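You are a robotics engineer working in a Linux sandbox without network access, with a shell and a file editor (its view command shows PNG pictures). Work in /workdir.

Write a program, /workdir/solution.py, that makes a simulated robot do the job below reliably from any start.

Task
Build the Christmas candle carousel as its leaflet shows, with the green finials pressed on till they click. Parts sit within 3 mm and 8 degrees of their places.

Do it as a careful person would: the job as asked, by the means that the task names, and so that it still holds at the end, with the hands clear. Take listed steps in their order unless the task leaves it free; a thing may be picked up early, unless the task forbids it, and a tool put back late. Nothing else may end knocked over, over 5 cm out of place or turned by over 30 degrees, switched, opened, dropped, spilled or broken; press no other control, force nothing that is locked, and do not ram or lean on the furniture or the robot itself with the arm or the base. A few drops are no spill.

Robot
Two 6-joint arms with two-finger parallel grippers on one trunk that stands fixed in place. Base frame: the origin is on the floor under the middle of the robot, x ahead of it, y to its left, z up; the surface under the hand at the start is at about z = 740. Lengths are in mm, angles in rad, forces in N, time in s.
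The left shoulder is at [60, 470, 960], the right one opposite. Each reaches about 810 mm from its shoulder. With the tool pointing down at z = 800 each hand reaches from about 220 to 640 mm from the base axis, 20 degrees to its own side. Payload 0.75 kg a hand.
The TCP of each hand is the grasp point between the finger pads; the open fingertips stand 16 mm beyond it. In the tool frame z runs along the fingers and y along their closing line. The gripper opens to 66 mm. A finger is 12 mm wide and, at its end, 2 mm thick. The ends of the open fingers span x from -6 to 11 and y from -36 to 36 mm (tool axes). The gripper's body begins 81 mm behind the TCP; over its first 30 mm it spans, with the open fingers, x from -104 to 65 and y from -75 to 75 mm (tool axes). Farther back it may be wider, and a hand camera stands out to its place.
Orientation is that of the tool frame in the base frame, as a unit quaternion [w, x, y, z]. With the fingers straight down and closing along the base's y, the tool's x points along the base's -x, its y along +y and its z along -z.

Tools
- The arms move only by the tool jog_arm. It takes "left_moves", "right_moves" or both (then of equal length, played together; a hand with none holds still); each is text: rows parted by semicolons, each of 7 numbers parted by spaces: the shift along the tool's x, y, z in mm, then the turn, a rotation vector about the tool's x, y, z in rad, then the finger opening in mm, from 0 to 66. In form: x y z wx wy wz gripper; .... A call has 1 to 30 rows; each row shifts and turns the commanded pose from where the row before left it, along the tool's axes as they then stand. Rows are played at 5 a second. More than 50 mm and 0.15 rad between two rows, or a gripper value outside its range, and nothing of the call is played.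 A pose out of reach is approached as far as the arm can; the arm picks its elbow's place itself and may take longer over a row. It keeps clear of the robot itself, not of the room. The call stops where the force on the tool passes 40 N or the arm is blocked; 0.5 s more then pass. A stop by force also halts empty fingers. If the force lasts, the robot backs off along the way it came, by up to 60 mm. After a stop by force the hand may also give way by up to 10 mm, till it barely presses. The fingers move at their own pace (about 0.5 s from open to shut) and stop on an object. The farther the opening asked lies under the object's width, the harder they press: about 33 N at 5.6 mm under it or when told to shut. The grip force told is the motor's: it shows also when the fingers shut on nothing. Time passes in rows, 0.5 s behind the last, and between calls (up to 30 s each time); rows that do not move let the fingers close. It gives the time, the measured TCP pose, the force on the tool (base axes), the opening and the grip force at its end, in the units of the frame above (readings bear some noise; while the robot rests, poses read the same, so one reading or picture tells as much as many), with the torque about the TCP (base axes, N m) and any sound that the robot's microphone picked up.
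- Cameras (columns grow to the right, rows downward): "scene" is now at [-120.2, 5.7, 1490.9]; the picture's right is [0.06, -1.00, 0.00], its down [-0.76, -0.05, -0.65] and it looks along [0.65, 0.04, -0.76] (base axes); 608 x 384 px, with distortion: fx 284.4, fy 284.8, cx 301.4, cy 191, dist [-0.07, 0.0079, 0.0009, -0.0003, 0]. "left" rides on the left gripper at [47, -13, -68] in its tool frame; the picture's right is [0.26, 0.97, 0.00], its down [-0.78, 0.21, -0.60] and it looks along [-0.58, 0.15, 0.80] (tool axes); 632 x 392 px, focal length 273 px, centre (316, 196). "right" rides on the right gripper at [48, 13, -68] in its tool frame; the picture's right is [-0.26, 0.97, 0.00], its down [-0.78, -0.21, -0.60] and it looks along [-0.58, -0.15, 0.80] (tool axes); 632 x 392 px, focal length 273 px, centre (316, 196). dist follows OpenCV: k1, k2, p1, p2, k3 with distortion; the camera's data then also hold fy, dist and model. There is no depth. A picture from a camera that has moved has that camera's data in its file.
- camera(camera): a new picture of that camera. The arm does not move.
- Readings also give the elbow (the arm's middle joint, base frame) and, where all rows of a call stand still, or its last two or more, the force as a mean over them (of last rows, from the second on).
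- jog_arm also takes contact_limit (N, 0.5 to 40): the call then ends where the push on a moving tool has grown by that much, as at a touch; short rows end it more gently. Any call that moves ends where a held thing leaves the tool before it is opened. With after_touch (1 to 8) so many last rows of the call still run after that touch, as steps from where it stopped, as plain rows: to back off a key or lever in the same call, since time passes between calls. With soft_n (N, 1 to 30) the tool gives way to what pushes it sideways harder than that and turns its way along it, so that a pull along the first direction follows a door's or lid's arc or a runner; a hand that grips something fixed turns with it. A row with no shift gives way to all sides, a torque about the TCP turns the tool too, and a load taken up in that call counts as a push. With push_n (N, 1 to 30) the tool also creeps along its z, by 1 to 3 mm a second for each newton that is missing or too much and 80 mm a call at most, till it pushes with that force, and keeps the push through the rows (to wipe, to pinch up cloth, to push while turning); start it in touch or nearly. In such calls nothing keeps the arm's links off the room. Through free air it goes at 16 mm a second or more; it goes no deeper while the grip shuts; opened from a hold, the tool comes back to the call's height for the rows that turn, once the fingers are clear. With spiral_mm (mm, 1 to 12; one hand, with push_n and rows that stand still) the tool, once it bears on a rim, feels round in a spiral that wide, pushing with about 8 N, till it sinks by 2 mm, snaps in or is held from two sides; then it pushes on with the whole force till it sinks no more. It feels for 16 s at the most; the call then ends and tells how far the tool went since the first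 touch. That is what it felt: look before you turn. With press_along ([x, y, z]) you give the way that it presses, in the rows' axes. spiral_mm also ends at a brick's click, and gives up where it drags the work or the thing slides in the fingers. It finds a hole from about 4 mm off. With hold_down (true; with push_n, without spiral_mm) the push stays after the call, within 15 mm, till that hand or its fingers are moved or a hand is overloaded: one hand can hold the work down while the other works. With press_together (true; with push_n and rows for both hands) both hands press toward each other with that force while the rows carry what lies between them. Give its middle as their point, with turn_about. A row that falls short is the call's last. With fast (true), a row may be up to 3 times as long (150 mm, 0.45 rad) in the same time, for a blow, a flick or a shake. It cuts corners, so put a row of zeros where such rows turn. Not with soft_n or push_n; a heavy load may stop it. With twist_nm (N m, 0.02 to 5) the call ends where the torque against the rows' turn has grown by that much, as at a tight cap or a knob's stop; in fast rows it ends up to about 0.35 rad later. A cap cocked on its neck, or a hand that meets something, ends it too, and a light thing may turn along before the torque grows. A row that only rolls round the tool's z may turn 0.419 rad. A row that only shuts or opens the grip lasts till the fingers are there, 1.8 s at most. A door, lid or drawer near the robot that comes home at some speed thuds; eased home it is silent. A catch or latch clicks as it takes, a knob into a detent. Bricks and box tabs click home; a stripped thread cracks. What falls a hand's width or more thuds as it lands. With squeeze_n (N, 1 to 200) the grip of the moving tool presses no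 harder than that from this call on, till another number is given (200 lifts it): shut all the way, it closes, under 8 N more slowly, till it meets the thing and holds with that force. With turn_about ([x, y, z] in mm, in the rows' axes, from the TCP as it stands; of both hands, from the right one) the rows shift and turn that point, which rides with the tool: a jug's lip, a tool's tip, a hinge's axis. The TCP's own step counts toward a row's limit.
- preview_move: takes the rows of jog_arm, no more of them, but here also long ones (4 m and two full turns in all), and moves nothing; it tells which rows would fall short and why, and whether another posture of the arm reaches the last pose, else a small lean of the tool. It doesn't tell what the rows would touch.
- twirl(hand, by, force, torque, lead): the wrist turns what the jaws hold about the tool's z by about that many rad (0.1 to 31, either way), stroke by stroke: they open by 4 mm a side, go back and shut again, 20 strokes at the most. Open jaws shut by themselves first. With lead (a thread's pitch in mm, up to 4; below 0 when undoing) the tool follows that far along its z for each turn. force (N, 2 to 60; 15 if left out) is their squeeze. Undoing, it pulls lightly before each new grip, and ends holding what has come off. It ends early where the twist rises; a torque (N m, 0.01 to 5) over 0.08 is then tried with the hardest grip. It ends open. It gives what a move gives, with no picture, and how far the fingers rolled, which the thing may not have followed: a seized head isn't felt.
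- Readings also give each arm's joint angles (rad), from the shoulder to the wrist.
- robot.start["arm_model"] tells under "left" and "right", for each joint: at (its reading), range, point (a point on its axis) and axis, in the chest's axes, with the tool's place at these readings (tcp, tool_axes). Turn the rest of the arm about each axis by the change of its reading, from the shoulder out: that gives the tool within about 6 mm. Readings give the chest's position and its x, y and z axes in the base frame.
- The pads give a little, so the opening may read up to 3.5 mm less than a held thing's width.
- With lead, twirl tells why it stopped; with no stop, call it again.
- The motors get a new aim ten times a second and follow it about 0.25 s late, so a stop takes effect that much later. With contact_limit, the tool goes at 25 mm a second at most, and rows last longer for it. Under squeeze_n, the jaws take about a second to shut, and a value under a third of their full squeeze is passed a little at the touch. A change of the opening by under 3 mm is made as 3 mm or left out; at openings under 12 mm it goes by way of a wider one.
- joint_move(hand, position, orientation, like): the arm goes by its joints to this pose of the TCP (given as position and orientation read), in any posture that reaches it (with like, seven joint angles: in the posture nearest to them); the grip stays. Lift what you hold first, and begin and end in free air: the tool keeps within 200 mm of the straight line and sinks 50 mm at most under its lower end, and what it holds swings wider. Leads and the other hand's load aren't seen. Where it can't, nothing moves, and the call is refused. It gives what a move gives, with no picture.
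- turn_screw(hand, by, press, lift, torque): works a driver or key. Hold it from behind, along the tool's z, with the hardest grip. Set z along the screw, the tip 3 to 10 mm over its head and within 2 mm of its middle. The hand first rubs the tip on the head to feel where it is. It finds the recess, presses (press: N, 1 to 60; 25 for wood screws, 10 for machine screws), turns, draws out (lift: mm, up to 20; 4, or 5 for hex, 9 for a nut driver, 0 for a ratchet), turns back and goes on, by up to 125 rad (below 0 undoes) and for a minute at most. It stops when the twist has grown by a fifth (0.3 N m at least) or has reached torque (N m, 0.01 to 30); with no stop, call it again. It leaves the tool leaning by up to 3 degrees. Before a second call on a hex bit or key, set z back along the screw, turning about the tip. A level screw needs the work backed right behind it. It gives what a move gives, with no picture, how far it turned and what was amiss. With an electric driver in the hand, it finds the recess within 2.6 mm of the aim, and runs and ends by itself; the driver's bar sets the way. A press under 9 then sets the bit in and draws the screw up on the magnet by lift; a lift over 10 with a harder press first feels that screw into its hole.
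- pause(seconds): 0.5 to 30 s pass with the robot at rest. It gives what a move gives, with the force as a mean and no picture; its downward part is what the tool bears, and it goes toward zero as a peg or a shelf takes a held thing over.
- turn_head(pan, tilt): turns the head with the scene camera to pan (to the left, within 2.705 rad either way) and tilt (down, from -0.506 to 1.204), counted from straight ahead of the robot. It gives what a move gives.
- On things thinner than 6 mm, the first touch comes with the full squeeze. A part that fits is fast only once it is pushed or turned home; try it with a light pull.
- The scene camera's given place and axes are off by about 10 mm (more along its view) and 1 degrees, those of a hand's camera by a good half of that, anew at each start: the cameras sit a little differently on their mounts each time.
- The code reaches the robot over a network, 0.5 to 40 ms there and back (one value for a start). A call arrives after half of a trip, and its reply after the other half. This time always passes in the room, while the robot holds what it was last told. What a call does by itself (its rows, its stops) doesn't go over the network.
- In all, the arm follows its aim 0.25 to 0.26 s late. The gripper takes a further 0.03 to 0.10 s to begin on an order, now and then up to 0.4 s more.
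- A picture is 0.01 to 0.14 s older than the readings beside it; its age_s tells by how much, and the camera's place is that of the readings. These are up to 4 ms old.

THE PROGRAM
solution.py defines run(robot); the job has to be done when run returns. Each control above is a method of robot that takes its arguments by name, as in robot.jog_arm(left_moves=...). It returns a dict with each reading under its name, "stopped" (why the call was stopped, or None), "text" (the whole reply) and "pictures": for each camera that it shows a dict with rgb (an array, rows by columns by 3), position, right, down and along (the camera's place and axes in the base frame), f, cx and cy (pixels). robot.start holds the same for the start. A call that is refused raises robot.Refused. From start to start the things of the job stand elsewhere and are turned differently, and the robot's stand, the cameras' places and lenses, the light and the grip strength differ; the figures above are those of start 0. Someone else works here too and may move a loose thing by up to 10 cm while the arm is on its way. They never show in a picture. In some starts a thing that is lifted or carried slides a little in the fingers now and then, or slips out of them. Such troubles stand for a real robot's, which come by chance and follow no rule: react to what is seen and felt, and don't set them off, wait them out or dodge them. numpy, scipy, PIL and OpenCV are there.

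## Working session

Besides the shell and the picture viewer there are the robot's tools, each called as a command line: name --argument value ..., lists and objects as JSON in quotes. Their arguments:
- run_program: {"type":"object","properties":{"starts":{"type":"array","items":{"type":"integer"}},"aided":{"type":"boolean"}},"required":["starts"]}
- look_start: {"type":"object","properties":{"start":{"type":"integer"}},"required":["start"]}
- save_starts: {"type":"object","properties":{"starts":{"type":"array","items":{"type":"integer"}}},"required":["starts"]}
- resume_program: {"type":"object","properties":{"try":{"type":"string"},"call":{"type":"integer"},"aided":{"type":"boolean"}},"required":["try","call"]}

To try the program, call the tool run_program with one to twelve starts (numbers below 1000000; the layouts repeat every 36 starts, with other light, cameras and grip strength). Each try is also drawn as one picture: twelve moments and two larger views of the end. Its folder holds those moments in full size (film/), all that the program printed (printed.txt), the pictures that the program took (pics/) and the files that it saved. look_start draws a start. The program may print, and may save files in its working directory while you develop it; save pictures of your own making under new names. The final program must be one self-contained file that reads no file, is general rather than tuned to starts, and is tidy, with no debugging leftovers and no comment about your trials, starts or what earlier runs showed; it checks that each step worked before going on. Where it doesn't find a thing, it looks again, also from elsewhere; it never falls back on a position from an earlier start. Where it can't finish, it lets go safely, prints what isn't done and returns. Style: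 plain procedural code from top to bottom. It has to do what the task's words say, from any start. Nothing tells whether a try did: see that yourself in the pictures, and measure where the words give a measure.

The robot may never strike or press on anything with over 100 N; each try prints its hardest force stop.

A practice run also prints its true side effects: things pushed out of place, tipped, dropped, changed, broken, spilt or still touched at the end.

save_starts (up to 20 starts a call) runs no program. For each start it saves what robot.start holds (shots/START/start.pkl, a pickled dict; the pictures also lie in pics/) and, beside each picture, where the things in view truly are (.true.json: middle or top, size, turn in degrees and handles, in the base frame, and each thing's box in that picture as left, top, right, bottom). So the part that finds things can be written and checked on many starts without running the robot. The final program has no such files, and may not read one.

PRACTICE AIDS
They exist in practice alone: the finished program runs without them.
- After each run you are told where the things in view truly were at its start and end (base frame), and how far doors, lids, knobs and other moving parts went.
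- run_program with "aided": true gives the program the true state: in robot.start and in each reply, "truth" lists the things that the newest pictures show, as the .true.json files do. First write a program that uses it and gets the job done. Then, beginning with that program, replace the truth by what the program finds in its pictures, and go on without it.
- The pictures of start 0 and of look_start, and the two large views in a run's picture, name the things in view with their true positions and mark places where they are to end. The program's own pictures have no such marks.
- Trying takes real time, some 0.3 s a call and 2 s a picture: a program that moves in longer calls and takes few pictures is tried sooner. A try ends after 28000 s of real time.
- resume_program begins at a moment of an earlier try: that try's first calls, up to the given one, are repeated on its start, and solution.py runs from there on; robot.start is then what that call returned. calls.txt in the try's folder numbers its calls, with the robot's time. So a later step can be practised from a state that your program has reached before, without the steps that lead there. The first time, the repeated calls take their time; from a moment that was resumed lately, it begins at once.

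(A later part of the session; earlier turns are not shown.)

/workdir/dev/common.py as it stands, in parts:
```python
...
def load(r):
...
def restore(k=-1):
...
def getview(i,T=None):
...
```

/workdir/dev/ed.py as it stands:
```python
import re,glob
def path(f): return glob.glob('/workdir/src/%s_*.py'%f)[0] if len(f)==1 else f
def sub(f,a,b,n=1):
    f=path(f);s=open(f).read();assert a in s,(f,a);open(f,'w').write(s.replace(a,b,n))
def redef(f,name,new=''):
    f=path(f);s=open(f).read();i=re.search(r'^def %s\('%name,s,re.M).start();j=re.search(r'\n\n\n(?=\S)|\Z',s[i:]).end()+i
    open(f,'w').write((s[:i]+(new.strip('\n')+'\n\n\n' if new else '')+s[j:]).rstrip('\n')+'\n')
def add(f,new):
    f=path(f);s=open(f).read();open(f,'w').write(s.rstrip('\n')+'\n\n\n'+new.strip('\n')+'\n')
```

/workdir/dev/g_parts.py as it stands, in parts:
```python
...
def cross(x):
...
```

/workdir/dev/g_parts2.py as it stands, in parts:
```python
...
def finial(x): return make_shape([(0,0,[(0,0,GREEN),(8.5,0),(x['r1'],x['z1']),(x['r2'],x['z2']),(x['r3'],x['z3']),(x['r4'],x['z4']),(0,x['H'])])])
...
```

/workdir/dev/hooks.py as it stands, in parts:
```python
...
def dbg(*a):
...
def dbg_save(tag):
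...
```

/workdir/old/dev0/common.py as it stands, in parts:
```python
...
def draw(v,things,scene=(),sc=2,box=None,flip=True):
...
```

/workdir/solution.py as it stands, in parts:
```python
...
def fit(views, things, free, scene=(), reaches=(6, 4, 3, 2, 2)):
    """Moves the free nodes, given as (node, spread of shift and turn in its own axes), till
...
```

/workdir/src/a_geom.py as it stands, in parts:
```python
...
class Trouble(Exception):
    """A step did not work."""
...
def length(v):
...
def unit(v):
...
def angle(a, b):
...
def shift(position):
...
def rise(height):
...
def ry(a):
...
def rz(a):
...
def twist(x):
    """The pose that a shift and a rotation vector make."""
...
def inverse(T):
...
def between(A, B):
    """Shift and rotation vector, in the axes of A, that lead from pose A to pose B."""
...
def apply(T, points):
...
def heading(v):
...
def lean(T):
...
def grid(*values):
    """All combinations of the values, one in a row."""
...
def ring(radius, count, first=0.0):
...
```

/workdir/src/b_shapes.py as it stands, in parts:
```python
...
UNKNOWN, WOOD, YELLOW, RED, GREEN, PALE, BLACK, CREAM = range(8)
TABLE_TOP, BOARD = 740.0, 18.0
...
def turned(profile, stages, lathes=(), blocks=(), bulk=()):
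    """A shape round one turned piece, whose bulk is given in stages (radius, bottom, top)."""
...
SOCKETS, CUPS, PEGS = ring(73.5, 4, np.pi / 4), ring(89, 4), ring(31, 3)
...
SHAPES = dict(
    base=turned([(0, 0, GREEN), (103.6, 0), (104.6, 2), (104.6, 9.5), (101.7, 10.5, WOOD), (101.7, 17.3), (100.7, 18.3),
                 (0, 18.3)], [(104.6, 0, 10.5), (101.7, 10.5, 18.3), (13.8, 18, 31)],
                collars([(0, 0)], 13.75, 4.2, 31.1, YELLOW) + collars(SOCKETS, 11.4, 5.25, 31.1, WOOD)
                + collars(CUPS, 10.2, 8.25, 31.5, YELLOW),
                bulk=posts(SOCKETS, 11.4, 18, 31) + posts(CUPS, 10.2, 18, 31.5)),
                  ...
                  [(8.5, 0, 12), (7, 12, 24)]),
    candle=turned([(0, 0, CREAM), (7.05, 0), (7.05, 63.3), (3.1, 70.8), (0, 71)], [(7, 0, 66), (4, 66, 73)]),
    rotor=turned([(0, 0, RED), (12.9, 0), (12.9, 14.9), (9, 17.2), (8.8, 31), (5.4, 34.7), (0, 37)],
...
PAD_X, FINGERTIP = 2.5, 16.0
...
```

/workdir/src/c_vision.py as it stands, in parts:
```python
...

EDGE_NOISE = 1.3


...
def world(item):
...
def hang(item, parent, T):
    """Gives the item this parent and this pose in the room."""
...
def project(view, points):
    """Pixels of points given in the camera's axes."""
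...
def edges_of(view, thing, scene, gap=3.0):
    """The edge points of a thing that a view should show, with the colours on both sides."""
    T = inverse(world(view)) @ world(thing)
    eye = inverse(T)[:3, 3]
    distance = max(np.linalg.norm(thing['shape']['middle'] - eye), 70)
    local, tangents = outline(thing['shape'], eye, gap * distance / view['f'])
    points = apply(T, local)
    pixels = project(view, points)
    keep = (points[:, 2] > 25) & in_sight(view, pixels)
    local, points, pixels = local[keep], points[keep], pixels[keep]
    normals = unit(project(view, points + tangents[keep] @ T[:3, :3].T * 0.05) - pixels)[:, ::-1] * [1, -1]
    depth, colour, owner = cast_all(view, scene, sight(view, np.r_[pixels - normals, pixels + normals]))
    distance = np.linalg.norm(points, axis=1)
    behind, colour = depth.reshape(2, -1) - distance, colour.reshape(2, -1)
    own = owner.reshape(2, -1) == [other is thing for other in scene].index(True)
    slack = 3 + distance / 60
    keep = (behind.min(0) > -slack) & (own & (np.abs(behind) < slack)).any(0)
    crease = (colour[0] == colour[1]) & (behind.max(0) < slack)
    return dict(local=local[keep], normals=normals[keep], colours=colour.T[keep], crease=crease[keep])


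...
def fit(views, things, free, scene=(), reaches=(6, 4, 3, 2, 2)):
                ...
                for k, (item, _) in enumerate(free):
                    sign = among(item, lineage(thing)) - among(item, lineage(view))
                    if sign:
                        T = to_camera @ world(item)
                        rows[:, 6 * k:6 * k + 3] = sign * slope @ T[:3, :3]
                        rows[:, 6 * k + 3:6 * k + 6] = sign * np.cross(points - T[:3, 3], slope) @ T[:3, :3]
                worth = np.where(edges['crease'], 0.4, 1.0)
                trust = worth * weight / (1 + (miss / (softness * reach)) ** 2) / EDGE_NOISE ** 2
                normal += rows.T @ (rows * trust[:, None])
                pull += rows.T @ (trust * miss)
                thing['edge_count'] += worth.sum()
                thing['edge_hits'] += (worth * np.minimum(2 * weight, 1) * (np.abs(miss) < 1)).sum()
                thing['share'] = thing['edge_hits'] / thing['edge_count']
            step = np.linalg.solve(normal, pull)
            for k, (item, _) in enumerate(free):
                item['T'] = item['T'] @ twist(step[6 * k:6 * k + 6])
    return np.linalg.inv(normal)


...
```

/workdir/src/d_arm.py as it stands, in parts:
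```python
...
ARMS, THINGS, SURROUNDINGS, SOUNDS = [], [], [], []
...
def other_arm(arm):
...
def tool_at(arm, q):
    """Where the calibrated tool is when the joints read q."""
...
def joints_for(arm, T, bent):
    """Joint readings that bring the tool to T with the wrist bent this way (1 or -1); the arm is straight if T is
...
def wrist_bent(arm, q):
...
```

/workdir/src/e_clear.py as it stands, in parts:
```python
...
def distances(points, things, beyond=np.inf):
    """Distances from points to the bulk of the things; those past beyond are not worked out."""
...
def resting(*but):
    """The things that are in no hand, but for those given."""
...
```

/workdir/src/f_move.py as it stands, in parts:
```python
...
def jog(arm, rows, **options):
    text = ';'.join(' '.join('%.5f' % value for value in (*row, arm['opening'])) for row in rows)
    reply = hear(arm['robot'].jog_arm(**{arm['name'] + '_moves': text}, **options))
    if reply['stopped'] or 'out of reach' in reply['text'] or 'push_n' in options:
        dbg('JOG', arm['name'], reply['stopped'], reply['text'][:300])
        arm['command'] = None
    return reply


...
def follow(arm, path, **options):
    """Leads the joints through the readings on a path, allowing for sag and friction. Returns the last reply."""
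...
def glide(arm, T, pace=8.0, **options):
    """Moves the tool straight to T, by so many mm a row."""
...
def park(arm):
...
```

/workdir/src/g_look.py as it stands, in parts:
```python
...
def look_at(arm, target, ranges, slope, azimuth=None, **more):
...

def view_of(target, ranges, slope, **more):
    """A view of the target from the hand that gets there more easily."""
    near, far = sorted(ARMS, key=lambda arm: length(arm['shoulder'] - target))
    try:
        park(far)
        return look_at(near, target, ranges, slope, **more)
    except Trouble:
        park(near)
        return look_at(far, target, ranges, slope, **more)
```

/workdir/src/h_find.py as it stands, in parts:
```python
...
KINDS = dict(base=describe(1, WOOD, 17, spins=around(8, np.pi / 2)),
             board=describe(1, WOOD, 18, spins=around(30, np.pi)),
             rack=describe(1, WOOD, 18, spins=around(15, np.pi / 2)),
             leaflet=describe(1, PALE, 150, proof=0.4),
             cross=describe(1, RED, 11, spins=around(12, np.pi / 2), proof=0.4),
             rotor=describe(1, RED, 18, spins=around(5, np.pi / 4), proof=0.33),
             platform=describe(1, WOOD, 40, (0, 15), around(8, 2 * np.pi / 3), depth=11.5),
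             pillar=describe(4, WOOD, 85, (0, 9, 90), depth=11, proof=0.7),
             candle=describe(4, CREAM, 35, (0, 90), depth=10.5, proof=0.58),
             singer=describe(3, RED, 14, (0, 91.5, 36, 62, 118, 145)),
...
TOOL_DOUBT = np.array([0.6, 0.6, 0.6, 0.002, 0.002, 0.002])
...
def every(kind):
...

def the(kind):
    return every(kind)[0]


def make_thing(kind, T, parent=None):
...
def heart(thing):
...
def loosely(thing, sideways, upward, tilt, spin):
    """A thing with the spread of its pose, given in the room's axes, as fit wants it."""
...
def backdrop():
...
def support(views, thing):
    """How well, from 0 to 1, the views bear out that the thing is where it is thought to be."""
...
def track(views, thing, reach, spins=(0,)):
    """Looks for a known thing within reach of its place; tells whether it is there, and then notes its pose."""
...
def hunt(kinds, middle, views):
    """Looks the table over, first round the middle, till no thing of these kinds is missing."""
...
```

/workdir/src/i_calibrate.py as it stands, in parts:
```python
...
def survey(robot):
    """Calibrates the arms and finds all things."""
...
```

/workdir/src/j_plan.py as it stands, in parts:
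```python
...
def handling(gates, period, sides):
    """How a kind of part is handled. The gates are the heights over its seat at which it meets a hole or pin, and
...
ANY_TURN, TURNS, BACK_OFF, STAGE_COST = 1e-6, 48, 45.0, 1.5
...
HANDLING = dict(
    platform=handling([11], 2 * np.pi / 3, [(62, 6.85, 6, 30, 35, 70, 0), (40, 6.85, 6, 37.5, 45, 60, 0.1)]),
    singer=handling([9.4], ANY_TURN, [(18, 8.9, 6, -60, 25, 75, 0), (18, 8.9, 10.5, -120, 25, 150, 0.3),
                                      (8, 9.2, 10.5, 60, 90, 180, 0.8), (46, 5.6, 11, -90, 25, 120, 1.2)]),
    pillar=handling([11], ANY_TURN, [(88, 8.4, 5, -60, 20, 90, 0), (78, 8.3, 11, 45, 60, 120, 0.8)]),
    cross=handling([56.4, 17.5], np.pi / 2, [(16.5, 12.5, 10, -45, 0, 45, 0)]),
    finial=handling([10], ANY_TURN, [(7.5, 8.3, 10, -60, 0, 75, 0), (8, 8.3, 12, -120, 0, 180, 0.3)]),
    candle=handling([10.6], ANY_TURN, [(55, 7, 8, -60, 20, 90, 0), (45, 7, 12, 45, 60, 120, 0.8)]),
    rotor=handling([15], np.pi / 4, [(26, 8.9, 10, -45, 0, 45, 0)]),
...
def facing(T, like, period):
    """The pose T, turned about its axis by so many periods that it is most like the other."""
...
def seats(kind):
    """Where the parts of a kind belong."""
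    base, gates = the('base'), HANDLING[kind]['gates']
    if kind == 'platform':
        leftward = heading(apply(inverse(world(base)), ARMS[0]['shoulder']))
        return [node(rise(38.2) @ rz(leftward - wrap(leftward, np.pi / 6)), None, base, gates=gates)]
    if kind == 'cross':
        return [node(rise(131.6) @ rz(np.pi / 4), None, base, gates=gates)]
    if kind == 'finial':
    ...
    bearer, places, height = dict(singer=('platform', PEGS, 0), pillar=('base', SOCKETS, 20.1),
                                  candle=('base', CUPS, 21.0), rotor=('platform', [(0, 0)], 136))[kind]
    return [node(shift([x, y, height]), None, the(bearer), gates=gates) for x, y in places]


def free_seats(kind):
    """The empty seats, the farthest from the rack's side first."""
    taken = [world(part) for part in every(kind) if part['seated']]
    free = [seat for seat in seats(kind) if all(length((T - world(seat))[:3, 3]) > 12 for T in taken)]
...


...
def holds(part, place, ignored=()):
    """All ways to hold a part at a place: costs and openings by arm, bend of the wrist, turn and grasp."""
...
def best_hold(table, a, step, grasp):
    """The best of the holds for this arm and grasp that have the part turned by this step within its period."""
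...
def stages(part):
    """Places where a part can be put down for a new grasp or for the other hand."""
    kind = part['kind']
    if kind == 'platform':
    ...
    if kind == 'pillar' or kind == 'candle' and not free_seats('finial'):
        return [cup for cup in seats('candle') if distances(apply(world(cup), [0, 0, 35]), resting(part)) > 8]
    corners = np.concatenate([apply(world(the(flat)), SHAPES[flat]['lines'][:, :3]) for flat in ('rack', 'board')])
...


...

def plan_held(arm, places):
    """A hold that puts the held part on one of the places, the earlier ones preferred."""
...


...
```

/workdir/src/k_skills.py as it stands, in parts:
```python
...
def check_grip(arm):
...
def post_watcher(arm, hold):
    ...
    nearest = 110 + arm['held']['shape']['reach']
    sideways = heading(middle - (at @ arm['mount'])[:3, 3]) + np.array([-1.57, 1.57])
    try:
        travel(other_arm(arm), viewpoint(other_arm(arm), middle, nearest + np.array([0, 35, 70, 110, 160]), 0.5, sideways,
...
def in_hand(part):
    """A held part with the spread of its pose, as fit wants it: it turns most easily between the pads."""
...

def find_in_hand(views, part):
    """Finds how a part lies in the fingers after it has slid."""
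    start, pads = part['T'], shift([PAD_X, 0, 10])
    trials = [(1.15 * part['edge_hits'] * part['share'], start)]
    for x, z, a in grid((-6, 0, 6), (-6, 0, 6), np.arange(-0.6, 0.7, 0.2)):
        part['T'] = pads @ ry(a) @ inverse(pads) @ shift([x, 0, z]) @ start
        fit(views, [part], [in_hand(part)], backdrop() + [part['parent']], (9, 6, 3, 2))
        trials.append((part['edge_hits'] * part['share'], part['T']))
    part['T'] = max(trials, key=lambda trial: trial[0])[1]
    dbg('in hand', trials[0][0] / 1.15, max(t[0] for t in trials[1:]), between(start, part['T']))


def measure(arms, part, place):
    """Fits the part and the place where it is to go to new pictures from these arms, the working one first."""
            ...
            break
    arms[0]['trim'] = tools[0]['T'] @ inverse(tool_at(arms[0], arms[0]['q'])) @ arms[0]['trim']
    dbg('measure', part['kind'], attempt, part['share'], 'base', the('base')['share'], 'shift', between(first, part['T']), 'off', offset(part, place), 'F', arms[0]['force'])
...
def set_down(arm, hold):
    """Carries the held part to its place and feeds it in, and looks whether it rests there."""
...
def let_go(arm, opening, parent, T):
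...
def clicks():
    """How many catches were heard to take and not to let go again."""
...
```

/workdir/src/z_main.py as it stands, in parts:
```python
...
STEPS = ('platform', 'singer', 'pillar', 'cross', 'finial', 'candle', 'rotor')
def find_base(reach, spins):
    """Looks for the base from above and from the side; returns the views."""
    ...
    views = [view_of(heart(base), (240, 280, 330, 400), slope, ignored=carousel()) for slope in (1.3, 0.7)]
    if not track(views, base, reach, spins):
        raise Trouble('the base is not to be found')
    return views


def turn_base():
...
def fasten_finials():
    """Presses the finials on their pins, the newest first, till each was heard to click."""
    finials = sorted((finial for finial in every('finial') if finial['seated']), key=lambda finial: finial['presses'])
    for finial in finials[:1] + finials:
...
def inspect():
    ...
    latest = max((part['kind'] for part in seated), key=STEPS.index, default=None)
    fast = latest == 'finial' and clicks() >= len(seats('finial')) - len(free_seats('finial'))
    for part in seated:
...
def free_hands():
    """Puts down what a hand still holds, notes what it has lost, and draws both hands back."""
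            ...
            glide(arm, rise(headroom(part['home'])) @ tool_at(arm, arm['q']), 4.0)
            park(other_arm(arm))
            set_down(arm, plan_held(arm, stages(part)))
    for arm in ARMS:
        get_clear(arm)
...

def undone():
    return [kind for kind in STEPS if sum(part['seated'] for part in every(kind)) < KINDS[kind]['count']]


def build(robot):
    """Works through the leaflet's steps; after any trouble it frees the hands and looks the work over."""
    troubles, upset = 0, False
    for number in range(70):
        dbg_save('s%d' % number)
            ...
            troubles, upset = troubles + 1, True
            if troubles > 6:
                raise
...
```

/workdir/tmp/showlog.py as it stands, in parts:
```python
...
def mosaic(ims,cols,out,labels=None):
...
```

View /workdir/tmp/a.png

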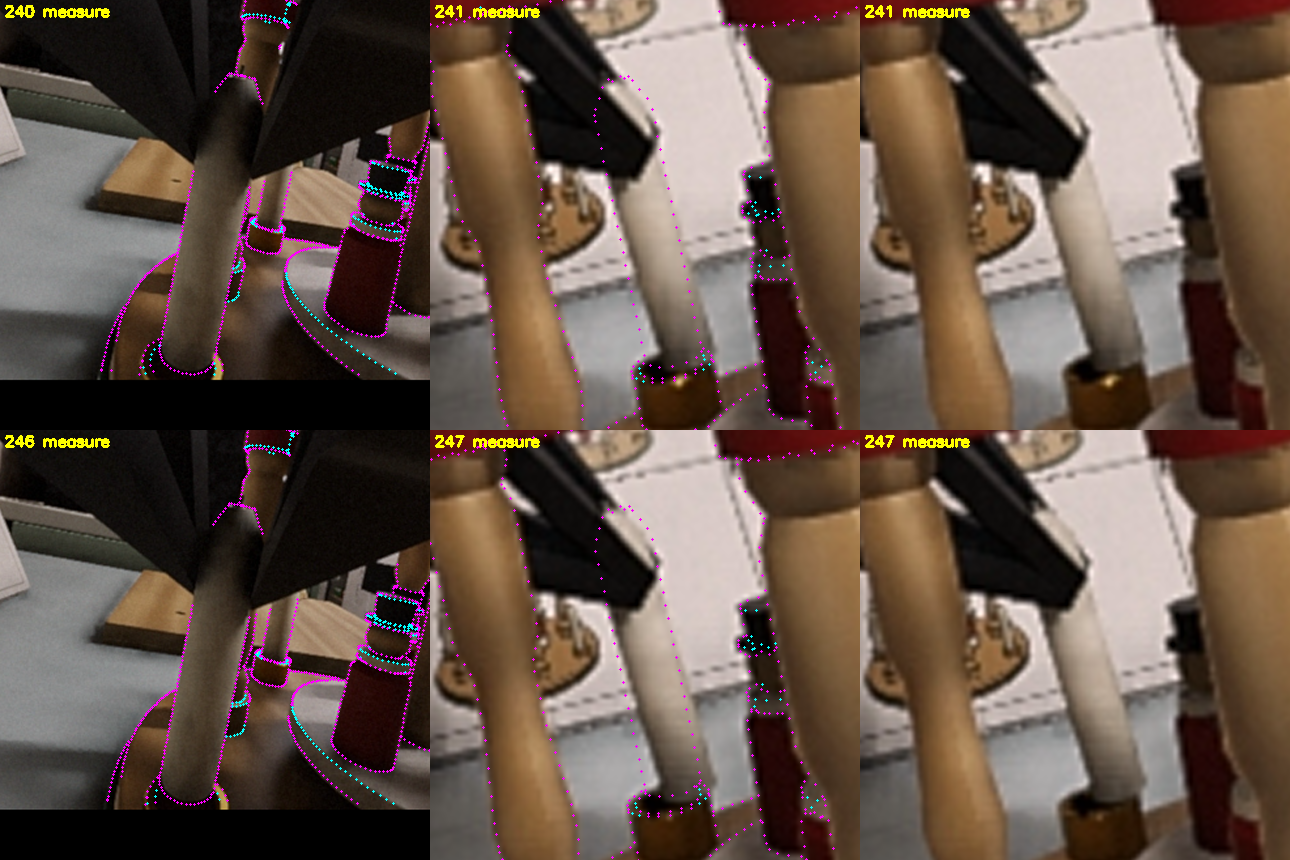

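```bash
cd /workdir/dev && export OMP_NUM_THREADS=1 && cat > t_bias.py <<'E'
from common import *
import common,collections
# after the joint fit: what shift (mm, sideways and up) would the watcher alone still ask for?
R=collections.defaultdict(list);kinds=sys.argv[1].split(',');J=[]
for s in eval(sys.argv[2]):
    D=load('25_%d'%s);restore('found');n=collections.Counter()
    for d in D['draws']:
        k=d['things'][0][0]
        if d['tag']=='measure' and k in kinds and len(d['views'])==2:
            n[k]+=1
            if n[k]%int(sys.argv[3]): continue
            views=[getview(i,T) for i,T in d['views']];tools=[v['parent'] for v in views]
            if D['views'][d['views'][0][0]]['width']>dict(candle=16,cross=27).get(k,20): continue
            THINGS[:]=[make_thing(kk,T) for kk,T in d['things']+d['scene']];part=THINGS[0];others=THINGS[1:len(d['things'])]
            base=the('base')
            for t in others:
                if t['kind']=='candle': t['T']=t['T']@rise(70.5-SHAPES['candle']['cones'][-1,5])
                if t is not base: hang(t,base,t['T'])
            if k=='candle': part['T']=part['T']@rise(70.5-SHAPES['candle']['cones'][-1,5])
            hang(part,tools[0],part['T'])
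            for _ in range(3):
                free=[(t,TOOL_DOUBT) for t in tools]+[loosely(base,2,.1,.001,.02),in_hand(part)]
                fit(views,[part,tools[0]]+others,free,backdrop(),(6,4,3,2))
            T=world(part);sh=part['share'];row=[]
            for v in views[::-1]:
                g=unit(heart(part)-world(v)[:3,3]);side=unit(np.cross(g,[0,0,1]));up=np.cross(side,g)
                t=make_thing(k,T.copy());A=np.kron(np.eye(2),T[:3,:3].T@np.c_[side,up,g])
                fit([v],[t],[(t,A@np.diag(np.square([3,3,.01,1e-4,1e-4,1e-4]))@A.T)],[x for x in backdrop() if x is not part]+tools[:1],(5,3,2))
                row+=list((t['T']-T)[:3,3]@np.c_[side,up])
            R[k].append(row+[sh])
            L=apply(inverse(world(base)),T[:3,3]);pl=dict(candle=CUPS,pillar=SOCKETS).get(k)
            if pl is not None and 26.5<L[2]<34.5: J.append((k,length(pl-L[:2]).min(),L[2]))
for k,r in R.items():
    r=np.array(r);print(k,len(r),'mean',r.mean(0),'rms',np.sqrt((r**2).mean(0))[:4],'p90',np.percentile(np.abs(r),90,axis=0)[:4])
for k in kinds:
    j=np.array([x[1:] for x in J if x[0]==k])
    if len(j): print(k,' '.join('%.1f:%.1f'%tuple(x) for x in j[np.argsort(j[:,0])]))
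E
python3 t_bias.py candle "(100,101,104,106,109)" 5 > ../tmp/o1 & python3 t_bias.py pillar,finial,singer "(100,103,105,106)" 4; wait; cat ../tmp/o1
```

```text
pillar 19 mean [ 0.04  0.03 -0.   -0.01  0.76] rms [0.07 0.15 0.01 0.03] p90 [0.13 0.32 0.01 0.04]
finial 12 mean [-0.06 -0.06  0.03  0.02  0.77] rms [0.24 0.35 0.07 0.03] p90 [0.36 0.55 0.1  0.05]
singer 1 mean [-0.12 -0.12 -0.01  0.02  0.8 ] rms [0.12 0.12 0.01 0.02] p90 [0.12 0.12 0.01 0.02]
candle 53 mean [ 0.16 -0.66  0.   -0.01  0.9 ] rms [0.34 1.06 0.01 0.03] p90 [0.75 1.71 0.01 0.05]
candle 0.2:27.7 0.4:32.2 0.4:31.4 0.5:27.8 0.6:32.1 0.8:27.8 1.3:32.3 1.4:32.5 1.5:33.6 1.8:32.0 1.8:32.7 2.5:33.2 2.6:33.9 2.6:32.9 2.7:33.4 2.8:33.9 3.6:33.4 3.8:34.0 3.9:33.9 4.1:34.1 4.4:33.9 4.4:33.6 5.4:33.6 5.5:32.7
```

```bash
cd /workdir/dev && export OMP_NUM_THREADS=1 && python3 - <<'E'
from ed import *
sub('b',"candle=turned([(0, 0, CREAM), (7.05, 0), (7.05, 63.3), (3.1, 70.8), (0, 71)], [(7, 0, 66), (4, 66, 73)]),","candle=turned([(0, 0, CREAM), (5.5, 0), (7, 1.6), (7, 65.3), (3.1, 72.8), (0, 73)], [(7, 0, 68), (4, 68, 75)]),")
E
python3 t_bias.py candle "(100,101,104,106,109)" 5
python3 - <<'E'
from ed import *
sub('c',"""    keep = (behind.min(0) > -slack) & (own & (np.abs(behind) < slack)).any(0)
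""","""    own &= np.abs(behind) < slack
    keep = (behind.min(0) > -slack) & own.any(0)
""")
sub('c',"""colours=colour.T[keep], crease=crease[keep])""","""colours=colour.T[keep], crease=crease[keep],
                outward=[1, -1] @ own[:, keep])""")
sub('c',"""                normal += rows.T @ (rows * trust[:, None])
                pull += rows.T @ (trust * miss)
""","""                swell = trust * edges['outward']
                weighted = rows.T * trust - np.outer(swell @ rows, swell) / (np.abs(swell).sum() + BLOOM ** -2)
                normal += weighted @ rows
                pull += weighted @ miss
""")
sub('c',"EDGE_NOISE = 1.3\n","EDGE_NOISE = 1.3  # pixels by which one edge point may be off\nBLOOM = 0.6  # pixels by which a thing may look too stout or too slim\n")
E
python3 t_bias.py candle "(100,101,104,106,109)" 5 > ../tmp/o1 & python3 t_bias.py pillar,finial "(100,103,105,106)" 4; wait; cat ../tmp/o1
```

```text
candle 53 mean [ 0.11 -0.31  0.   -0.01  0.91] rms [0.28 0.64 0.   0.03] p90 [0.64 1.02 0.01 0.06]
candle 0.4:30.2 0.4:29.7 0.7:30.2 1.2:30.3 1.4:30.8 1.4:30.6 1.7:31.8 1.8:31.0 2.1:34.1 2.7:32.0 2.7:31.2 2.7:31.3 2.9:31.5 3.2:32.0 3.3:34.3 3.9:31.5 4.4:32.1 4.4:32.1 4.5:32.0 4.7:32.2 4.7:32.0 5.6:31.0 5.8:31.6
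pillar 19 mean [-0.01  0.08  0.    0.    0.75] rms [0.05 0.16 0.01 0.02] p90 [0.09 0.21 0.02 0.03]
finial 12 mean [-0.04 -0.01  0.04  0.02  0.76] rms [0.14 0.14 0.1  0.06] p90 [0.13 0.26 0.07 0.07]
candle 53 mean [ 0.06 -0.23  0.   -0.01  0.91] rms [0.17 0.61 0.   0.03] p90 [0.32 1.2  0.01 0.05]
candle 0.4:30.2 0.5:29.6 0.9:30.1 1.3:30.1 1.6:30.5 1.6:30.8 1.8:31.7 2.0:30.9 2.2:34.0 2.8:31.2 2.9:31.2 2.9:31.9 3.0:31.5 3.7:31.8 4.0:33.9 4.1:31.4 4.8:31.9 4.8:31.8 5.0:31.9 5.2:31.5 5.8:30.9 5.8:31.6 5.9:31.6
```

```bash
cd /workdir/dev && export OMP_NUM_THREADS=1 && python3 - <<'E'
from ed import *
sub('j',"candle=handling([10.6], ANY_TURN, [(55, 7, 8, -60, 20, 90, 0), (45, 7, 12, 45, 60, 120, 0.8)]),","candle=handling([12.2], ANY_TURN, [(57, 7, 8, -60, 20, 90, 0), (47, 7, 12, 45, 60, 120, 0.8)]),")
sub('j',"candle=('base', CUPS, 21.0)","candle=('base', CUPS, 19.3)")
sub('j',"""        return [cup for cup in seats('candle') if distances(apply(world(cup), [0, 0, 35]), resting(part)) > 8]""","""        cups = [dict(cup, T=cup['T'] @ rise(1.2 * (kind == 'pillar')), gates=HANDLING[kind]['gates'])
                for cup in seats('candle')]
        return [cup for cup in cups if distances(apply(world(cup), [0, 0, 35]), resting(part)) > 8]""")
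sub('h',"(0, 9, 90), depth=11,","(0, 9, 90), depth=11.8,")
sub('h',"CREAM, 35, (0, 90), depth=10.5,","CREAM, 37, (0, 90), depth=11.8,")
E
python3 - <<'E'
from common import *
D=load('25_105');restore('found')
d=[d for d in D['draws'] if d['views'][-1][0]==241][0]
views=[getview(i,T) for i,T in d['views']];tools=[v['parent'] for v in views]
THINGS[:]=[make_thing(kk,T) for kk,T in d['things']+d['scene']];part=THINGS[0];others=THINGS[1:len(d['things'])];base=the('base')
for t in others:
    if t is not base: hang(t,base,t['T'])
hang(part,tools[0],part['T']@inverse(twist([-1.45,1.95,8.17,0,-.1,0])));first=part['T'];ims=[]
def snap():
    for v in views:
        c=apply(inverse(world(v)),heart(part));r=30*v['f']/c[2];c=project(v,c);ims.append(cv2.resize(draw(v,[part],THINGS[1:]+tools[:1],160/r,(c[0]-r,c[1]-r,2*r,2*r)),(320,320)))
snap()
for _ in range(4):
    free=[(t,TOOL_DOUBT) for t in tools]+[loosely(base,2,.1,.001,.02),in_hand(part)]
    fit(views,[part,tools[0]]+others,free,backdrop(),(9,6,4,3,2));print(between(first,part['T']),part['share'],part['edge_hits'],[support([v],part) for v in views])
snap();mosaic([(255*(m/255.)**.6).astype(np.uint8) for m in ims],4,'/workdir/tmp/a.png',list('abcd'))
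E
```

```text
[ 1.36  0.16 -3.14 -0.01 -0.15 -0.  ] 0.43118553739928067 30.182987617949646 [np.float64(0.38998868578786006), np.float64(0.05002336156087251)]
[ 1.92 -0.01 -3.62 -0.01 -0.18 -0.  ] 0.46075892120737727 33.17464232693116 [np.float64(0.3737941313459008), np.float64(0.0495482290519809)]
[ 2.18  0.04 -3.7  -0.   -0.2  -0.  ] 0.47790218903321663 34.88685979942481 [np.float64(0.3754432302399235), np.float64(0.07228983637521962)]
[ 2.27  0.22 -3.77  0.   -0.2  -0.  ] 0.46556215726391037 33.52047532300155 [np.float64(0.35277914482027034), np.float64(0.06989210191383936)]
```

View /workdir/tmp/a.png

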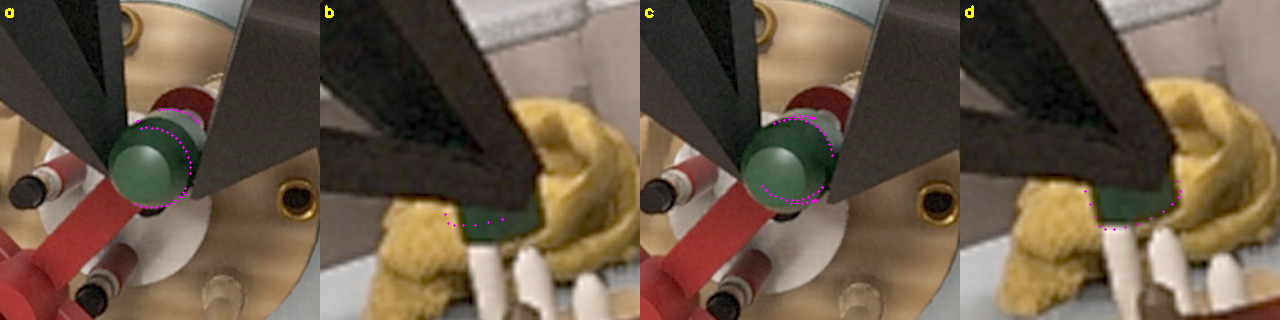

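```bash
cd /workdir/dev && export OMP_NUM_THREADS=1 && python3 - <<'E'
from ed import *
sub('k',"""    sideways = heading(middle - (at @ arm['mount'])[:3, 3]) + np.array([-1.57, 1.57])
""","""    past_finger = 0.9 * (arm['held']['kind'] == 'finial')
    sideways = heading(at[:3, 1]) + grid((0, np.pi), (-past_finger, past_finger)).sum(1)
""")
redef('k','find_in_hand','''
def find_in_hand(views, part):
    """Finds how a part lies in the fingers after it has slid."""
    start, pads = part['T'], shift([PAD_X, 0, 10])
    trials = [(support(views, part) + 0.05, start)]
    for x, z, a in grid((-6, 0, 6), (-6, 0, 6), np.arange(-0.6, 0.7, 0.2)):
        part['T'] = pads @ ry(a) @ inverse(pads) @ shift([x, 0, z]) @ start
        fit(views, [part], [in_hand(part)], backdrop() + [part['parent']], (9, 6, 3, 2))
        trials.append((support(views, part) - 0.008 * length((part['T'] - start)[:3, 3]), part['T']))
    part['T'] = max(trials, key=lambda trial: trial[0])[1]
    dbg('in hand', trials[0][0], max(t[0] for t in trials[1:]), between(start, part['T']))
''')
sub('k',"""    arms[0]['trim'] = tools[0]['T'] @""","""    if place['parent'] is not None and the('base')['share'] < 0.5:
        raise Trouble('the base is not where it was')
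    arms[0]['trim'] = tools[0]['T'] @""")
redef('k','feed','''
def feel_way(arm, seated, start, gate, radius):
    """Lowers the tool through a gate, circling where the part first touches so that it does not stick on the rim."""
    heights = np.linspace(start, max(gate - 8, 1), 28 if radius else 8)
    circling = ring(radius, 7)[np.arange(len(heights)) % 7] * np.clip(2 - np.abs(heights - gate + 3.5) / 2, 0, 1)[:, None]
    follow(arm, joints_for(arm, shift(np.c_[circling, heights]) @ seated, wrist_bent(arm, arm['q'])))


def feed(arms, part, place):
    """Lowers the held part onto its place, lining it up before each gate."""
    arm, jams = arms[0], 0
    for _ in range(8 + 10 * len(place['gates'])):
        check_grip(arm)
        measure(arms, part, place)
        goal = facing(world(place), world(part), HANDLING[part['kind']]['period'])
        seated = goal @ inverse(part['T'])
        aside, height = length((world(part) - goal)[:2, 3]), (world(part) - goal)[2, 3]
        gate = max([gate for gate in place['gates'] if height > gate - 3 or aside > 4], default=0)
        if not gate and (place['gates'] or height < 11):
            glide(arm, rise(-1) @ seated, 2.5)
            dbg('down', (tool_at(arm, arm['q']) - seated)[:3, 3], arm['force'])
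            return goal
        if height < gate + 1:
            jams += 1
            glide(arm, rise(gate + 4 - height) @ tool_at(arm, arm['q']), 3.0)
            glide(arm, rise(gate + 8) @ seated, 3.0)
        elif height > gate + 11 or aside > 2.5:
            glide(arm, rise(gate + 5.5) @ seated, 3.0)
        else:
            feel_way(arm, seated, height - 0.5, gate, min(1.2 * jams, 2))
    raise Trouble('the %s does not go in' % part['kind'])
''')
redef('j','plan_held','''
def plan_held(arm, seat):
    """A hold that puts the held part on a stage, or else just above one or on the seat."""
    a, part = int(arm is ARMS[1]), arm['held']
    flat = [place for place in stages(part) if not place['gates']]
    for places in (stages(part), [dict(place, T=rise(4) @ place['T']) for place in flat], seat,
                   [dict(place, T=rise(15) @ place['T']) for place in flat], [part['home']]):
        tables = [holds(part, place) for place in places]
        costs = [table['least'][a, 0, 0] for table in tables]
        if np.isfinite(min(costs, default=np.inf)):
            return best_hold(tables[np.argmin(costs)], a, 0, 0)
    raise Trouble('there is no place for the %s' % part['kind'])
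''')
E
grep -n "gates=\[56\|56.4" ../src/*.py | head -3; ../lg 25_100 | grep "measure cross\|measure finial\|measure rotor\|measure platform" | cut -c1-150 | head -24
```

```text
../src/j_plan.py:21:    cross=handling([56.4, 17.5], np.pi / 2, [(16.5, 12.5, 10, -45, 0, 45, 0)]),
[c202 v50] measure platform 0 0.89 base 0.89 shift [0.7 -0.25 -0.02 -0. -0. -0.] off [0.62 1.88 26.05 0. -0. 0.] F [-6.9 -10.7 1.5]
[c205 v52] measure platform 0 0.92 base 0.90 shift [-0.01 0.01 0.04 -0. -0. -0.] off [-0.21 0.55 15.48 0. 0. 0.] F [1.5 2.9 4.4]
[c208 v54] measure platform 0 0.92 base 0.89 shift [-0.01 0.02 0.09 -0. -0. -0.] off [0.03 0.06 2.55 -0. 0. 0.] F [2.4 2.1 4.5]
[c213 v56] measure platform 0 0.96 base 0.88 shift [0.28 -0.28 0.18 0. 0. -0.01] off [0.28 -0.28 0.18 0. 0. -0.01] F [9. 13.2 -3.6]
[c540 v158] measure cross 0 0.81 base 0.90 shift [0.33 -0.38 -0.18 0. -0. 0.] off [0.96 2.22 71.52 0.01 -0.01 0.] F [-9.5 -13.2 -2.2]
[c543 v160] measure cross 0 0.84 base 0.90 shift [0. -0.02 -0.03 0. 0. -0.] off [-0.22 0.05 61.63 0. 0. 0.] F [6.3 9. 0.7]
[c546 v162] measure cross 0 0.83 base 0.89 shift [-0.11 -0. -0.08 0. 0. -0.] off [-0.17 0.03 48.27 0.01 0. 0.] F [2. 0.5 4.1]
[c549 v164] measure cross 0 0.81 base 0.88 shift [0.11 0.01 0.06 0. 0. 0.] off [0.6 -0.88 23. 0. 0. 0.] F [2.4 2.2 5.1]
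[c552 v166] measure cross 0 0.84 base 0.88 shift [0.04 0.02 0.02 -0. -0. 0.] off [-0.26 -0.46 10.49 0. -0. 0.] F [0.6 -1. 3.1]
[c557 v168] measure cross 0 0.86 base 0.94 shift [0.11 -0.33 0.71 0. 0. 0.01] off [0.11 -0.33 0.71 0. 0. 0.01] F [-0.6 -0.6 -7.]
[c608 v178] measure finial 1 0.85 base 0.81 shift [1.18 -0.17 -0.6 -0.01 0.01 0.] off [0.02 -2.65 27.44 -0.01 0.01 -0.] F [-19. 14.7 0.9]
[c611 v180] measure finial 0 0.84 base 0.83 shift [-0.04 0.04 0. 0. 0. 0.] off [0.56 -0.01 17.29 0. 0. -0.] F [3.2 -3.1 4.9]
[c614 v182] measure finial 0 0.81 base 0.84 shift [0.36 -0.19 -0.04 -0.01 -0.01 -0.] off [0.53 -0.04 5.36 -0. -0.01 -0.] F [3.6 -2.2 4.3]
[c619 v184] measure finial 1 0.84 base 0.84 shift [-0.26 -0.31 2.15 -0. -0.03 0.] off [-0.26 -0.31 2.15 -0. -0.03 0.] F [21. -14.6 -4.1]
[c651 v188] measure finial 0 0.83 base 0.87 shift [0.2 0.17 -0.06 0.03 -0.06 0.] off [0.27 0.83 27.72 0.03 -0.06 0.] F [-4.2 25.5 1.7]
[c654 v190] measure finial 0 0.78 base 0.87 shift [0.57 0.19 0.08 0.01 -0.02 0.] off [0.38 -0.5 16.08 0.01 -0.02 -0.] F [4.3 -24.3 -5.6]
[c657 v192] measure finial 0 0.76 base 0.88 shift [0.04 0.04 -0.03 0. 0. -0.] off [0.94 0.22 2.88 0. -0. 0.] F [0.3 -7.2 4.8]
[c662 v194] measure finial 1 0.80 base 0.89 shift [0.71 0.26 1.57 0.02 -0.05 0.] off [0.71 0.26 1.57 0.02 -0.05 0.] F [3.8 -27.3 -4.9]
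[c694 v198] measure finial 1 0.85 base 0.70 shift [1.22 0.46 0.7 -0. -0.06 0.] off [-27.56 1.85 -2.9 0. -0.06 -0.] F [-8.9 7.2 4.2]
[c697 v200] measure finial 0 0.89 base 0.65 shift [0.12 0.12 -0.37 0. 0.03 0.] off [-6.72 -0.31 -1.52 0.01 0.03 -0.] F [2.2 -2.9 5.5]
[c702 v202] measure finial 1 0.92 base 0.79 shift [2.06 -2.23 -0.84 -0.04 -0.04 -0.01] off [2.07 -2.22 -0.84 -0.04 -0.04 -0.] F [-1.3 -0.4 -9.3]
[c728 v208] measure finial 0 0.73 base 0.91 shift [0.15 -1.07 -0.23 0. -0.01 -0.] off [1.29 -1.26 26.95 0. -0.02 0.] F [-20.2 11.9 -1.]
[c731 v210] measure finial 0 0.78 base 0.94 shift [0.03 -0.08 -0.05 -0. 0.03 -0.] off [-0.08 0.34 17.21 -0. 0.03 0.] F [4.7 -0.8 3.8]
[c734 v212] measure finial 0 0.74 base 0.91 shift [0.37 0.09 0.04 0.01 -0.01 0.] off [0.17 0.24 4.81 0.01 -0.01 -0.] F [4.6 -2. 4.1]
```

```bash
cd /workdir/dev && export OMP_NUM_THREADS=1 && python3 - <<'E'
from ed import *
sub('k',"height > gate - 3 or aside > 4","height > gate - 2.5 or aside > 4")
redef('g','view_of','''
def view_of(target, ranges, slope, **more):
    """A view of the target from the free hand that gets there more easily."""
    for arm in sorted(ARMS, key=lambda arm: length(arm['shoulder'] - target)):
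        if arm['held'] is None:
            with suppress(Trouble):
                park(other_arm(arm))
                return look_at(arm, target, ranges, slope, **more)
    raise Trouble('neither hand has a view of the place')
''')
sub('z',"""    if not track(views, base, reach, spins):
        raise Trouble('the base is not to be found')
""","""    if not track(views, base, reach, spins):
        base.pop('goal', None)
        if not track(views, base, 120, np.arange(-0.7, 0.8, 0.1)):
            raise Trouble('the base is not to be found')
""")
sub('z',"""            park(other_arm(arm))
            set_down(arm, plan_held(arm, stages(part)))
""","""            if the('base')['share'] < 0.5:
                find_base(12, (0,))
            park(other_arm(arm))
            set_down(arm, plan_held(arm, free_seats(part['kind'])[:1] if part['kind'] == undone()[0] else []))
""")
sub('z',"for number in range(70):","for number in range(100):")
sub('z',"if troubles > 6:","if troubles > 10:")
redef('z','run','''
def give_up(robot):
    """Sets down what the hands hold, where they are if it goes no other way, and draws them back."""
    with suppress(Trouble, robot.Refused):
        free_hands()
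    for arm in ARMS:
        with suppress(Trouble, robot.Refused):
            if arm['held'] is not None:
                T = tool_at(arm, arm['q'])
                glide(arm, rise(TABLE_TOP - T[2, 3]) @ T, 5.0, contact_limit=12)
                let_go(arm, arm['width'] + 8, None, tool_at(arm, arm['q']) @ arm['held']['T'])
            park(arm)


def run(robot):
    try:
        try:
            survey(robot)
        except Trouble as refusal:
            dbg('TROUBLE in survey', refusal)
            survey(robot)
        dbg_save('found')
        build(robot)
    except (Trouble, robot.Refused) as trouble:
        print('Stopped because %s.' % trouble)
        give_up(robot)
    for kind in undone():
        print('Not done: %s, %d of %d in place.' % (kind, len(in_place(kind)), KINDS[kind]['count']))
    if clicks() < len(in_place('finial')):
        print('Not done: only %d of the finials clicked.' % clicks())
''')
redef('z','undone','''
def undone():
    return [kind for kind in STEPS if len(in_place(kind)) < KINDS[kind]['count']]
''')
sub('h','''def the(kind):''','''def in_place(kind):
    return [part for part in every(kind) if part['seated']]


def the(kind):''')
sub('j',"taken = [world(part) for part in every(kind) if part['seated']]","taken = [world(part) for part in in_place(kind)]")
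sub('z',"sorted((finial for finial in every('finial') if finial['seated']), key=","sorted(in_place('finial'), key=")
sub('z',"clicks() >= len(seats('finial')) - len(free_seats('finial'))","clicks() >= len(in_place('finial'))")
sub('z',"""            if troubles > 10:
                raise
""","""            if troubles > 10:
                raise
    raise Trouble('the work does not come to an end')
""")
sub('f'," or 'push_n' in options","")
E
cat > t_far.py <<'E'
from common import *
import common
rng=np.random.default_rng(0)
for s in (100,102,108,109):
    D=load('25_%d'%s)
    ls=[l for l in D['log'] if 'track base' in l]
    for l in (ls[0],ls[-1]):
        c,v=[int(x[1:]) for x in l[1:l.index(']')].split()]
        k=[i for i,st in enumerate(D['states']) if st[1]>=c][0];restore(k);views=[getview(v-1),getview(v)];b=the('base');T=b['T'].copy();out=[]
        for _ in range(3):
            a=rng.uniform(0,6.3);b['T']=shift([100*np.cos(a),100*np.sin(a),0])@T@rz(rng.uniform(-.3,.3));t0=time.time()
            ok0=track(views,b,12);ok=track(views,b,120,np.arange(-.7,.8,.1));out.append((ok0,ok,between(T,b['T'])[[0,1,5]],round(support(views,b),2)))
        print(s,v,out,time.time()-t0)
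E
python3 t_far.py
```

```text
100 40 [(False, True, array([-6.8 , -0.45, -0.07]), np.float64(0.8)), (False, True, array([-6.72,  0.09, -0.08]), np.float64(0.89)), (False, True, array([-6.72,  0.07, -0.08]), np.float64(0.89))] 1.3145849704742432
100 354 [(False, True, array([-0.02, -0.05,  0.  ]), np.float64(0.88)), (False, True, array([ 1.22,  4.26, -0.13]), np.float64(0.44)), (False, True, array([-0.43, -1.82, -0.03]), np.float64(0.61))] 1.2929232120513916
102 43 [(False, True, array([ 0.31, -0.2 , -0.  ]), np.float64(0.92)), (False, True, array([ 0.31, -0.2 , -0.  ]), np.float64(0.92)), (False, True, array([ 0.31, -0.21, -0.  ]), np.float64(0.92))] 1.4418792724609375
102 313 [(False, True, array([ 0.01, -0.02, -0.  ]), np.float64(0.9)), (False, True, array([ 0.11, -0.  , -0.  ]), np.float64(0.9)), (False, True, array([ 0.04,  0.02, -0.  ]), np.float64(0.9))] 1.0627553462982178
108 42 [(False, True, array([-0.02,  1.27, -0.  ]), np.float64(0.88)), (False, True, array([-0.03,  1.27, -0.  ]), np.float64(0.89)), (False, True, array([-0.03,  1.27, -0.  ]), np.float64(0.88))] 1.1265292167663574
108 215 [(False, True, array([-0.25,  0.14, -0.  ]), np.float64(0.87)), (False, False, array([89.3 , 45.01,  0.13]), np.float64(0.14)), (False, False, array([-97.67,  21.44,  -0.11]), np.float64(0.07))] 0.9491934776306152
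109 42 [(False, True, array([-7.16,  0.57, -0.13]), np.float64(0.71)), (False, True, array([-7.45,  0.45, -0.11]), np.float64(0.79)), (False, True, array([-7.58,  0.55, -0.12]), np.float64(0.79))] 1.022129774093628
109 341 [(False, False, array([-98.5 , -17.24,  -0.1 ]), np.float64(0.1)), (False, False, array([-45.04,  89.28,   0.23]), np.float64(0.03)), (False, False, array([53.87, 84.25,  0.07]), np.float64(0.09))] 1.183164358139038
```

```bash
cd /workdir/dev && export OMP_NUM_THREADS=1 && python3 - <<'E'
from ed import *
sub('z',"if not track(views, base, 120, np.arange(-0.7, 0.8, 0.1)):","if not (track(views, base, 120, np.arange(-0.7, 0.8, 0.1)) and track(views, base, 12, (-0.1, 0, 0.1))):")
E
grep -n "array(\[\[\|PAL\|COL" mock.py | head -5
cat > t_hunt.py <<'E'
from common import *
import common
def dbg(*a):
    if a and a[0] is not False and a[0] is not np.False_:
        a=a[0] if isinstance(a[0],tuple) else a
        if a[0]=='spot': L.append('%s%.2f'%(a[1][:2],a[4]))
common.dbg=dbg
def no(*a,**k): raise Trouble()
common.view_of=no
for r in sys.argv[1:]:
    D=load(r);restore('found');old=list(THINGS);L=[];t0=time.time()
    n=int([l for l in D['log'] if 'SAVE surveyed' in l][0].split()[1][1:-1])
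    left=[getview(i) for i in range(n-6,n+1)];right=[getview(i) for i in range(n-9,n-6)]
    THINGS[:]=[t for t in THINGS if t['kind'] in('base','rack','board','leaflet')]
    for kinds,m,v in((('platform','cross','rotor'),'board',right),(('pillar','candle','singer','finial'),'rack',left)):
        try: hunt(kinds,heart(the(m)),v)
        except Trouble as t: L.append(str(t))
    bad=[(t['kind'],heart(t).round(),round(np.degrees(lean(t['T'])))) for t in THINGS[4:] if min(length(heart(t)-heart(o))+30*angle(world(t)[:3,2],world(o)[:3,2]) for o in old if o['kind']==t['kind'])>5]
    print(r,' '.join(L),'BAD',bad,'%.0fs'%(time.time()-t0))
E
python3 t_hunt.py 25_100 25_101 25_102 25_103 > ../tmp/o1 & python3 t_hunt.py 25_104 25_105 25_106 25_109; wait; cat ../tmp/o1
```

```text
25_104 pl0.92 cr0.87 ro0.83 pi0.63 pi0.53 pi0.50 pi0.49 pi0.40 ca0.80 ca0.76 ca0.51 ca0.36 si0.89 si0.72 fi0.81 fi0.73 pi0.79 pi0.56 pi0.55 pi0.54 pi0.53 ca0.57 ca0.57 ca0.56 ca0.56 ca0.36 si0.72 fi0.65 fi0.55 pi0.62 pi0.61 pi0.59 pi0.52 pi0.37 ca0.87 ca0.57 ca0.56 ca0.40 pi0.60 pi0.39 pi0.32 ca0.32 pi0.85 pi0.32 not to be found: pillar, candle BAD [('finial', array([299., 332., 748.]), 100)] 135s
25_105 pl0.94 cr0.87 ro0.90 pi0.85 pi0.36 pi0.31 ca0.91 ca0.88 ca0.78 ca0.56 ca0.37 si0.64 si0.51 fi0.82 fi0.77 fi0.63 pi0.54 pi0.53 ca0.63 fi0.46 pi0.64 pi0.63 pi0.58 pi0.32 pi0.44 pi0.36 si0.31 pi0.87 pi0.84 si0.38 si0.35 not to be found: pillar, singer BAD [('finial', array([504., 191., 747.]), 141), ('finial', array([384., 220., 753.]), 53)] 111s
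25_106 pl0.94 cr0.83 ro0.85 pi0.77 pi0.53 ca0.89 ca0.85 ca0.69 si0.82 si0.66 si0.54 fi0.75 fi0.74 pi0.79 pi0.60 pi0.55 pi0.54 pi0.31 ca0.81 fi0.77 fi0.65 pi0.87 not to be found: pillar BAD [('finial', array([344., 263., 751.]), 65)] 104s
25_109 pl0.93 cr0.92 ro0.87 pi0.59 pi0.56 pi0.55 pi0.38 pi0.38 pi0.36 pi0.36 ca0.82 ca0.73 ca0.66 ca0.61 si0.79 fi0.78 fi0.67 fi0.60 pi0.72 pi0.39 si0.83 fi0.52 pi0.86 pi0.69 pi0.35 pi0.34 pi0.31 pi0.38 pi0.38 pi0.37 pi0.34 pi0.32 si0.36 si0.36 pi0.83 not to be found: pillar, singer BAD [('finial', array([456., 220., 744.]), 96)] 112s
25_100 pl0.93 ro0.85 cr0.89 pi0.79 pi0.57 ca0.90 ca0.80 ca0.74 ca0.36 si0.82 si0.78 si0.73 fi0.83 fi0.66 fi0.51 fi0.30 pi0.60 pi0.59 pi0.52 ca0.70 fi0.73 pi0.92 pi0.61 pi0.40 pi0.32 pi0.30 pi0.38 pi0.66 pi0.32 not to be found: pillar BAD [('finial', array([462., 124., 752.]), 40), ('finial', array([404., 147., 765.]), 98)] 104s
25_101 pl0.94 cr0.83 ro0.91 pi0.82 ca0.79 ca0.69 si0.75 si0.56 fi0.75 pi0.82 pi0.59 pi0.38 ca0.79 fi0.72 fi0.71 pi0.84 pi0.80 ca0.87 si0.78 fi0.79 BAD [] 70s
25_102 pl0.94 cr0.86 ro0.90 pi0.81 pi0.36 pi0.32 ca0.90 ca0.87 ca0.83 ca0.54 ca0.42 si0.79 si0.72 fi0.81 fi0.77 pi0.87 ca0.67 fi0.76 pi0.79 pi0.36 not to be found: pillar, singer, finial BAD [] 99s
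25_103 pl0.91 cr0.81 ro0.81 pi0.66 pi0.54 pi0.43 pi0.37 ca0.84 ca0.79 ca0.70 ca0.69 si0.66 si0.65 fi0.50 fi0.43 fi0.39 fi0.35 fi0.33 fi0.30 pi0.49 pi0.44 si0.66 fi0.77 fi0.46 pi0.86 pi0.68 pi0.61 pi0.40 pi0.37 pi0.74 not to be found: pillar, finial BAD [] 106s
```

```bash
cd /workdir/dev && export OMP_NUM_THREADS=1 && grep -n "200,\|\[col" mock.py | head -5
```

```text
53:        col=np.array([(120,110,105),(190,140,85),(200,160,50),(160,25,30),(35,90,35),(240,235,225),(20,20,20)],float)[c];col[o==0]=170
```

```bash
cd /workdir/dev && export OMP_NUM_THREADS=1 && sed -i 's/(240,235,225),(20,20,20)\]/(240,235,225),(20,20,20),(220,200,170)]/' mock.py && cd .. && python3 build.py dev && time python3 dev/mock.py 21_16 fast | tail -5; ./lg 0_16 | grep "TROUBLE\|route room\|ARRIV\|Error" | head -20
```

```text
2112 lines
[c794 v233] END calls 794 robot s 889.40 real 171.66 cpu 170.77
[c636 v183] route room left 0.30 [9.8 0.5]
[c636 v183] route room left 0.30 [9.8 0.5]
[c636 v183] route room left 0.30 [9.8 0.5]
[c636 v183] route room left 0.30 [9.8 0.5]
[c720 v209] route room right 0.91 [9.8 9.8]
[c736 v217] route room left 0.60 [8.61 9.8]
real	2m52.366s
user	2m43.002s
sys	0m7.895s
```

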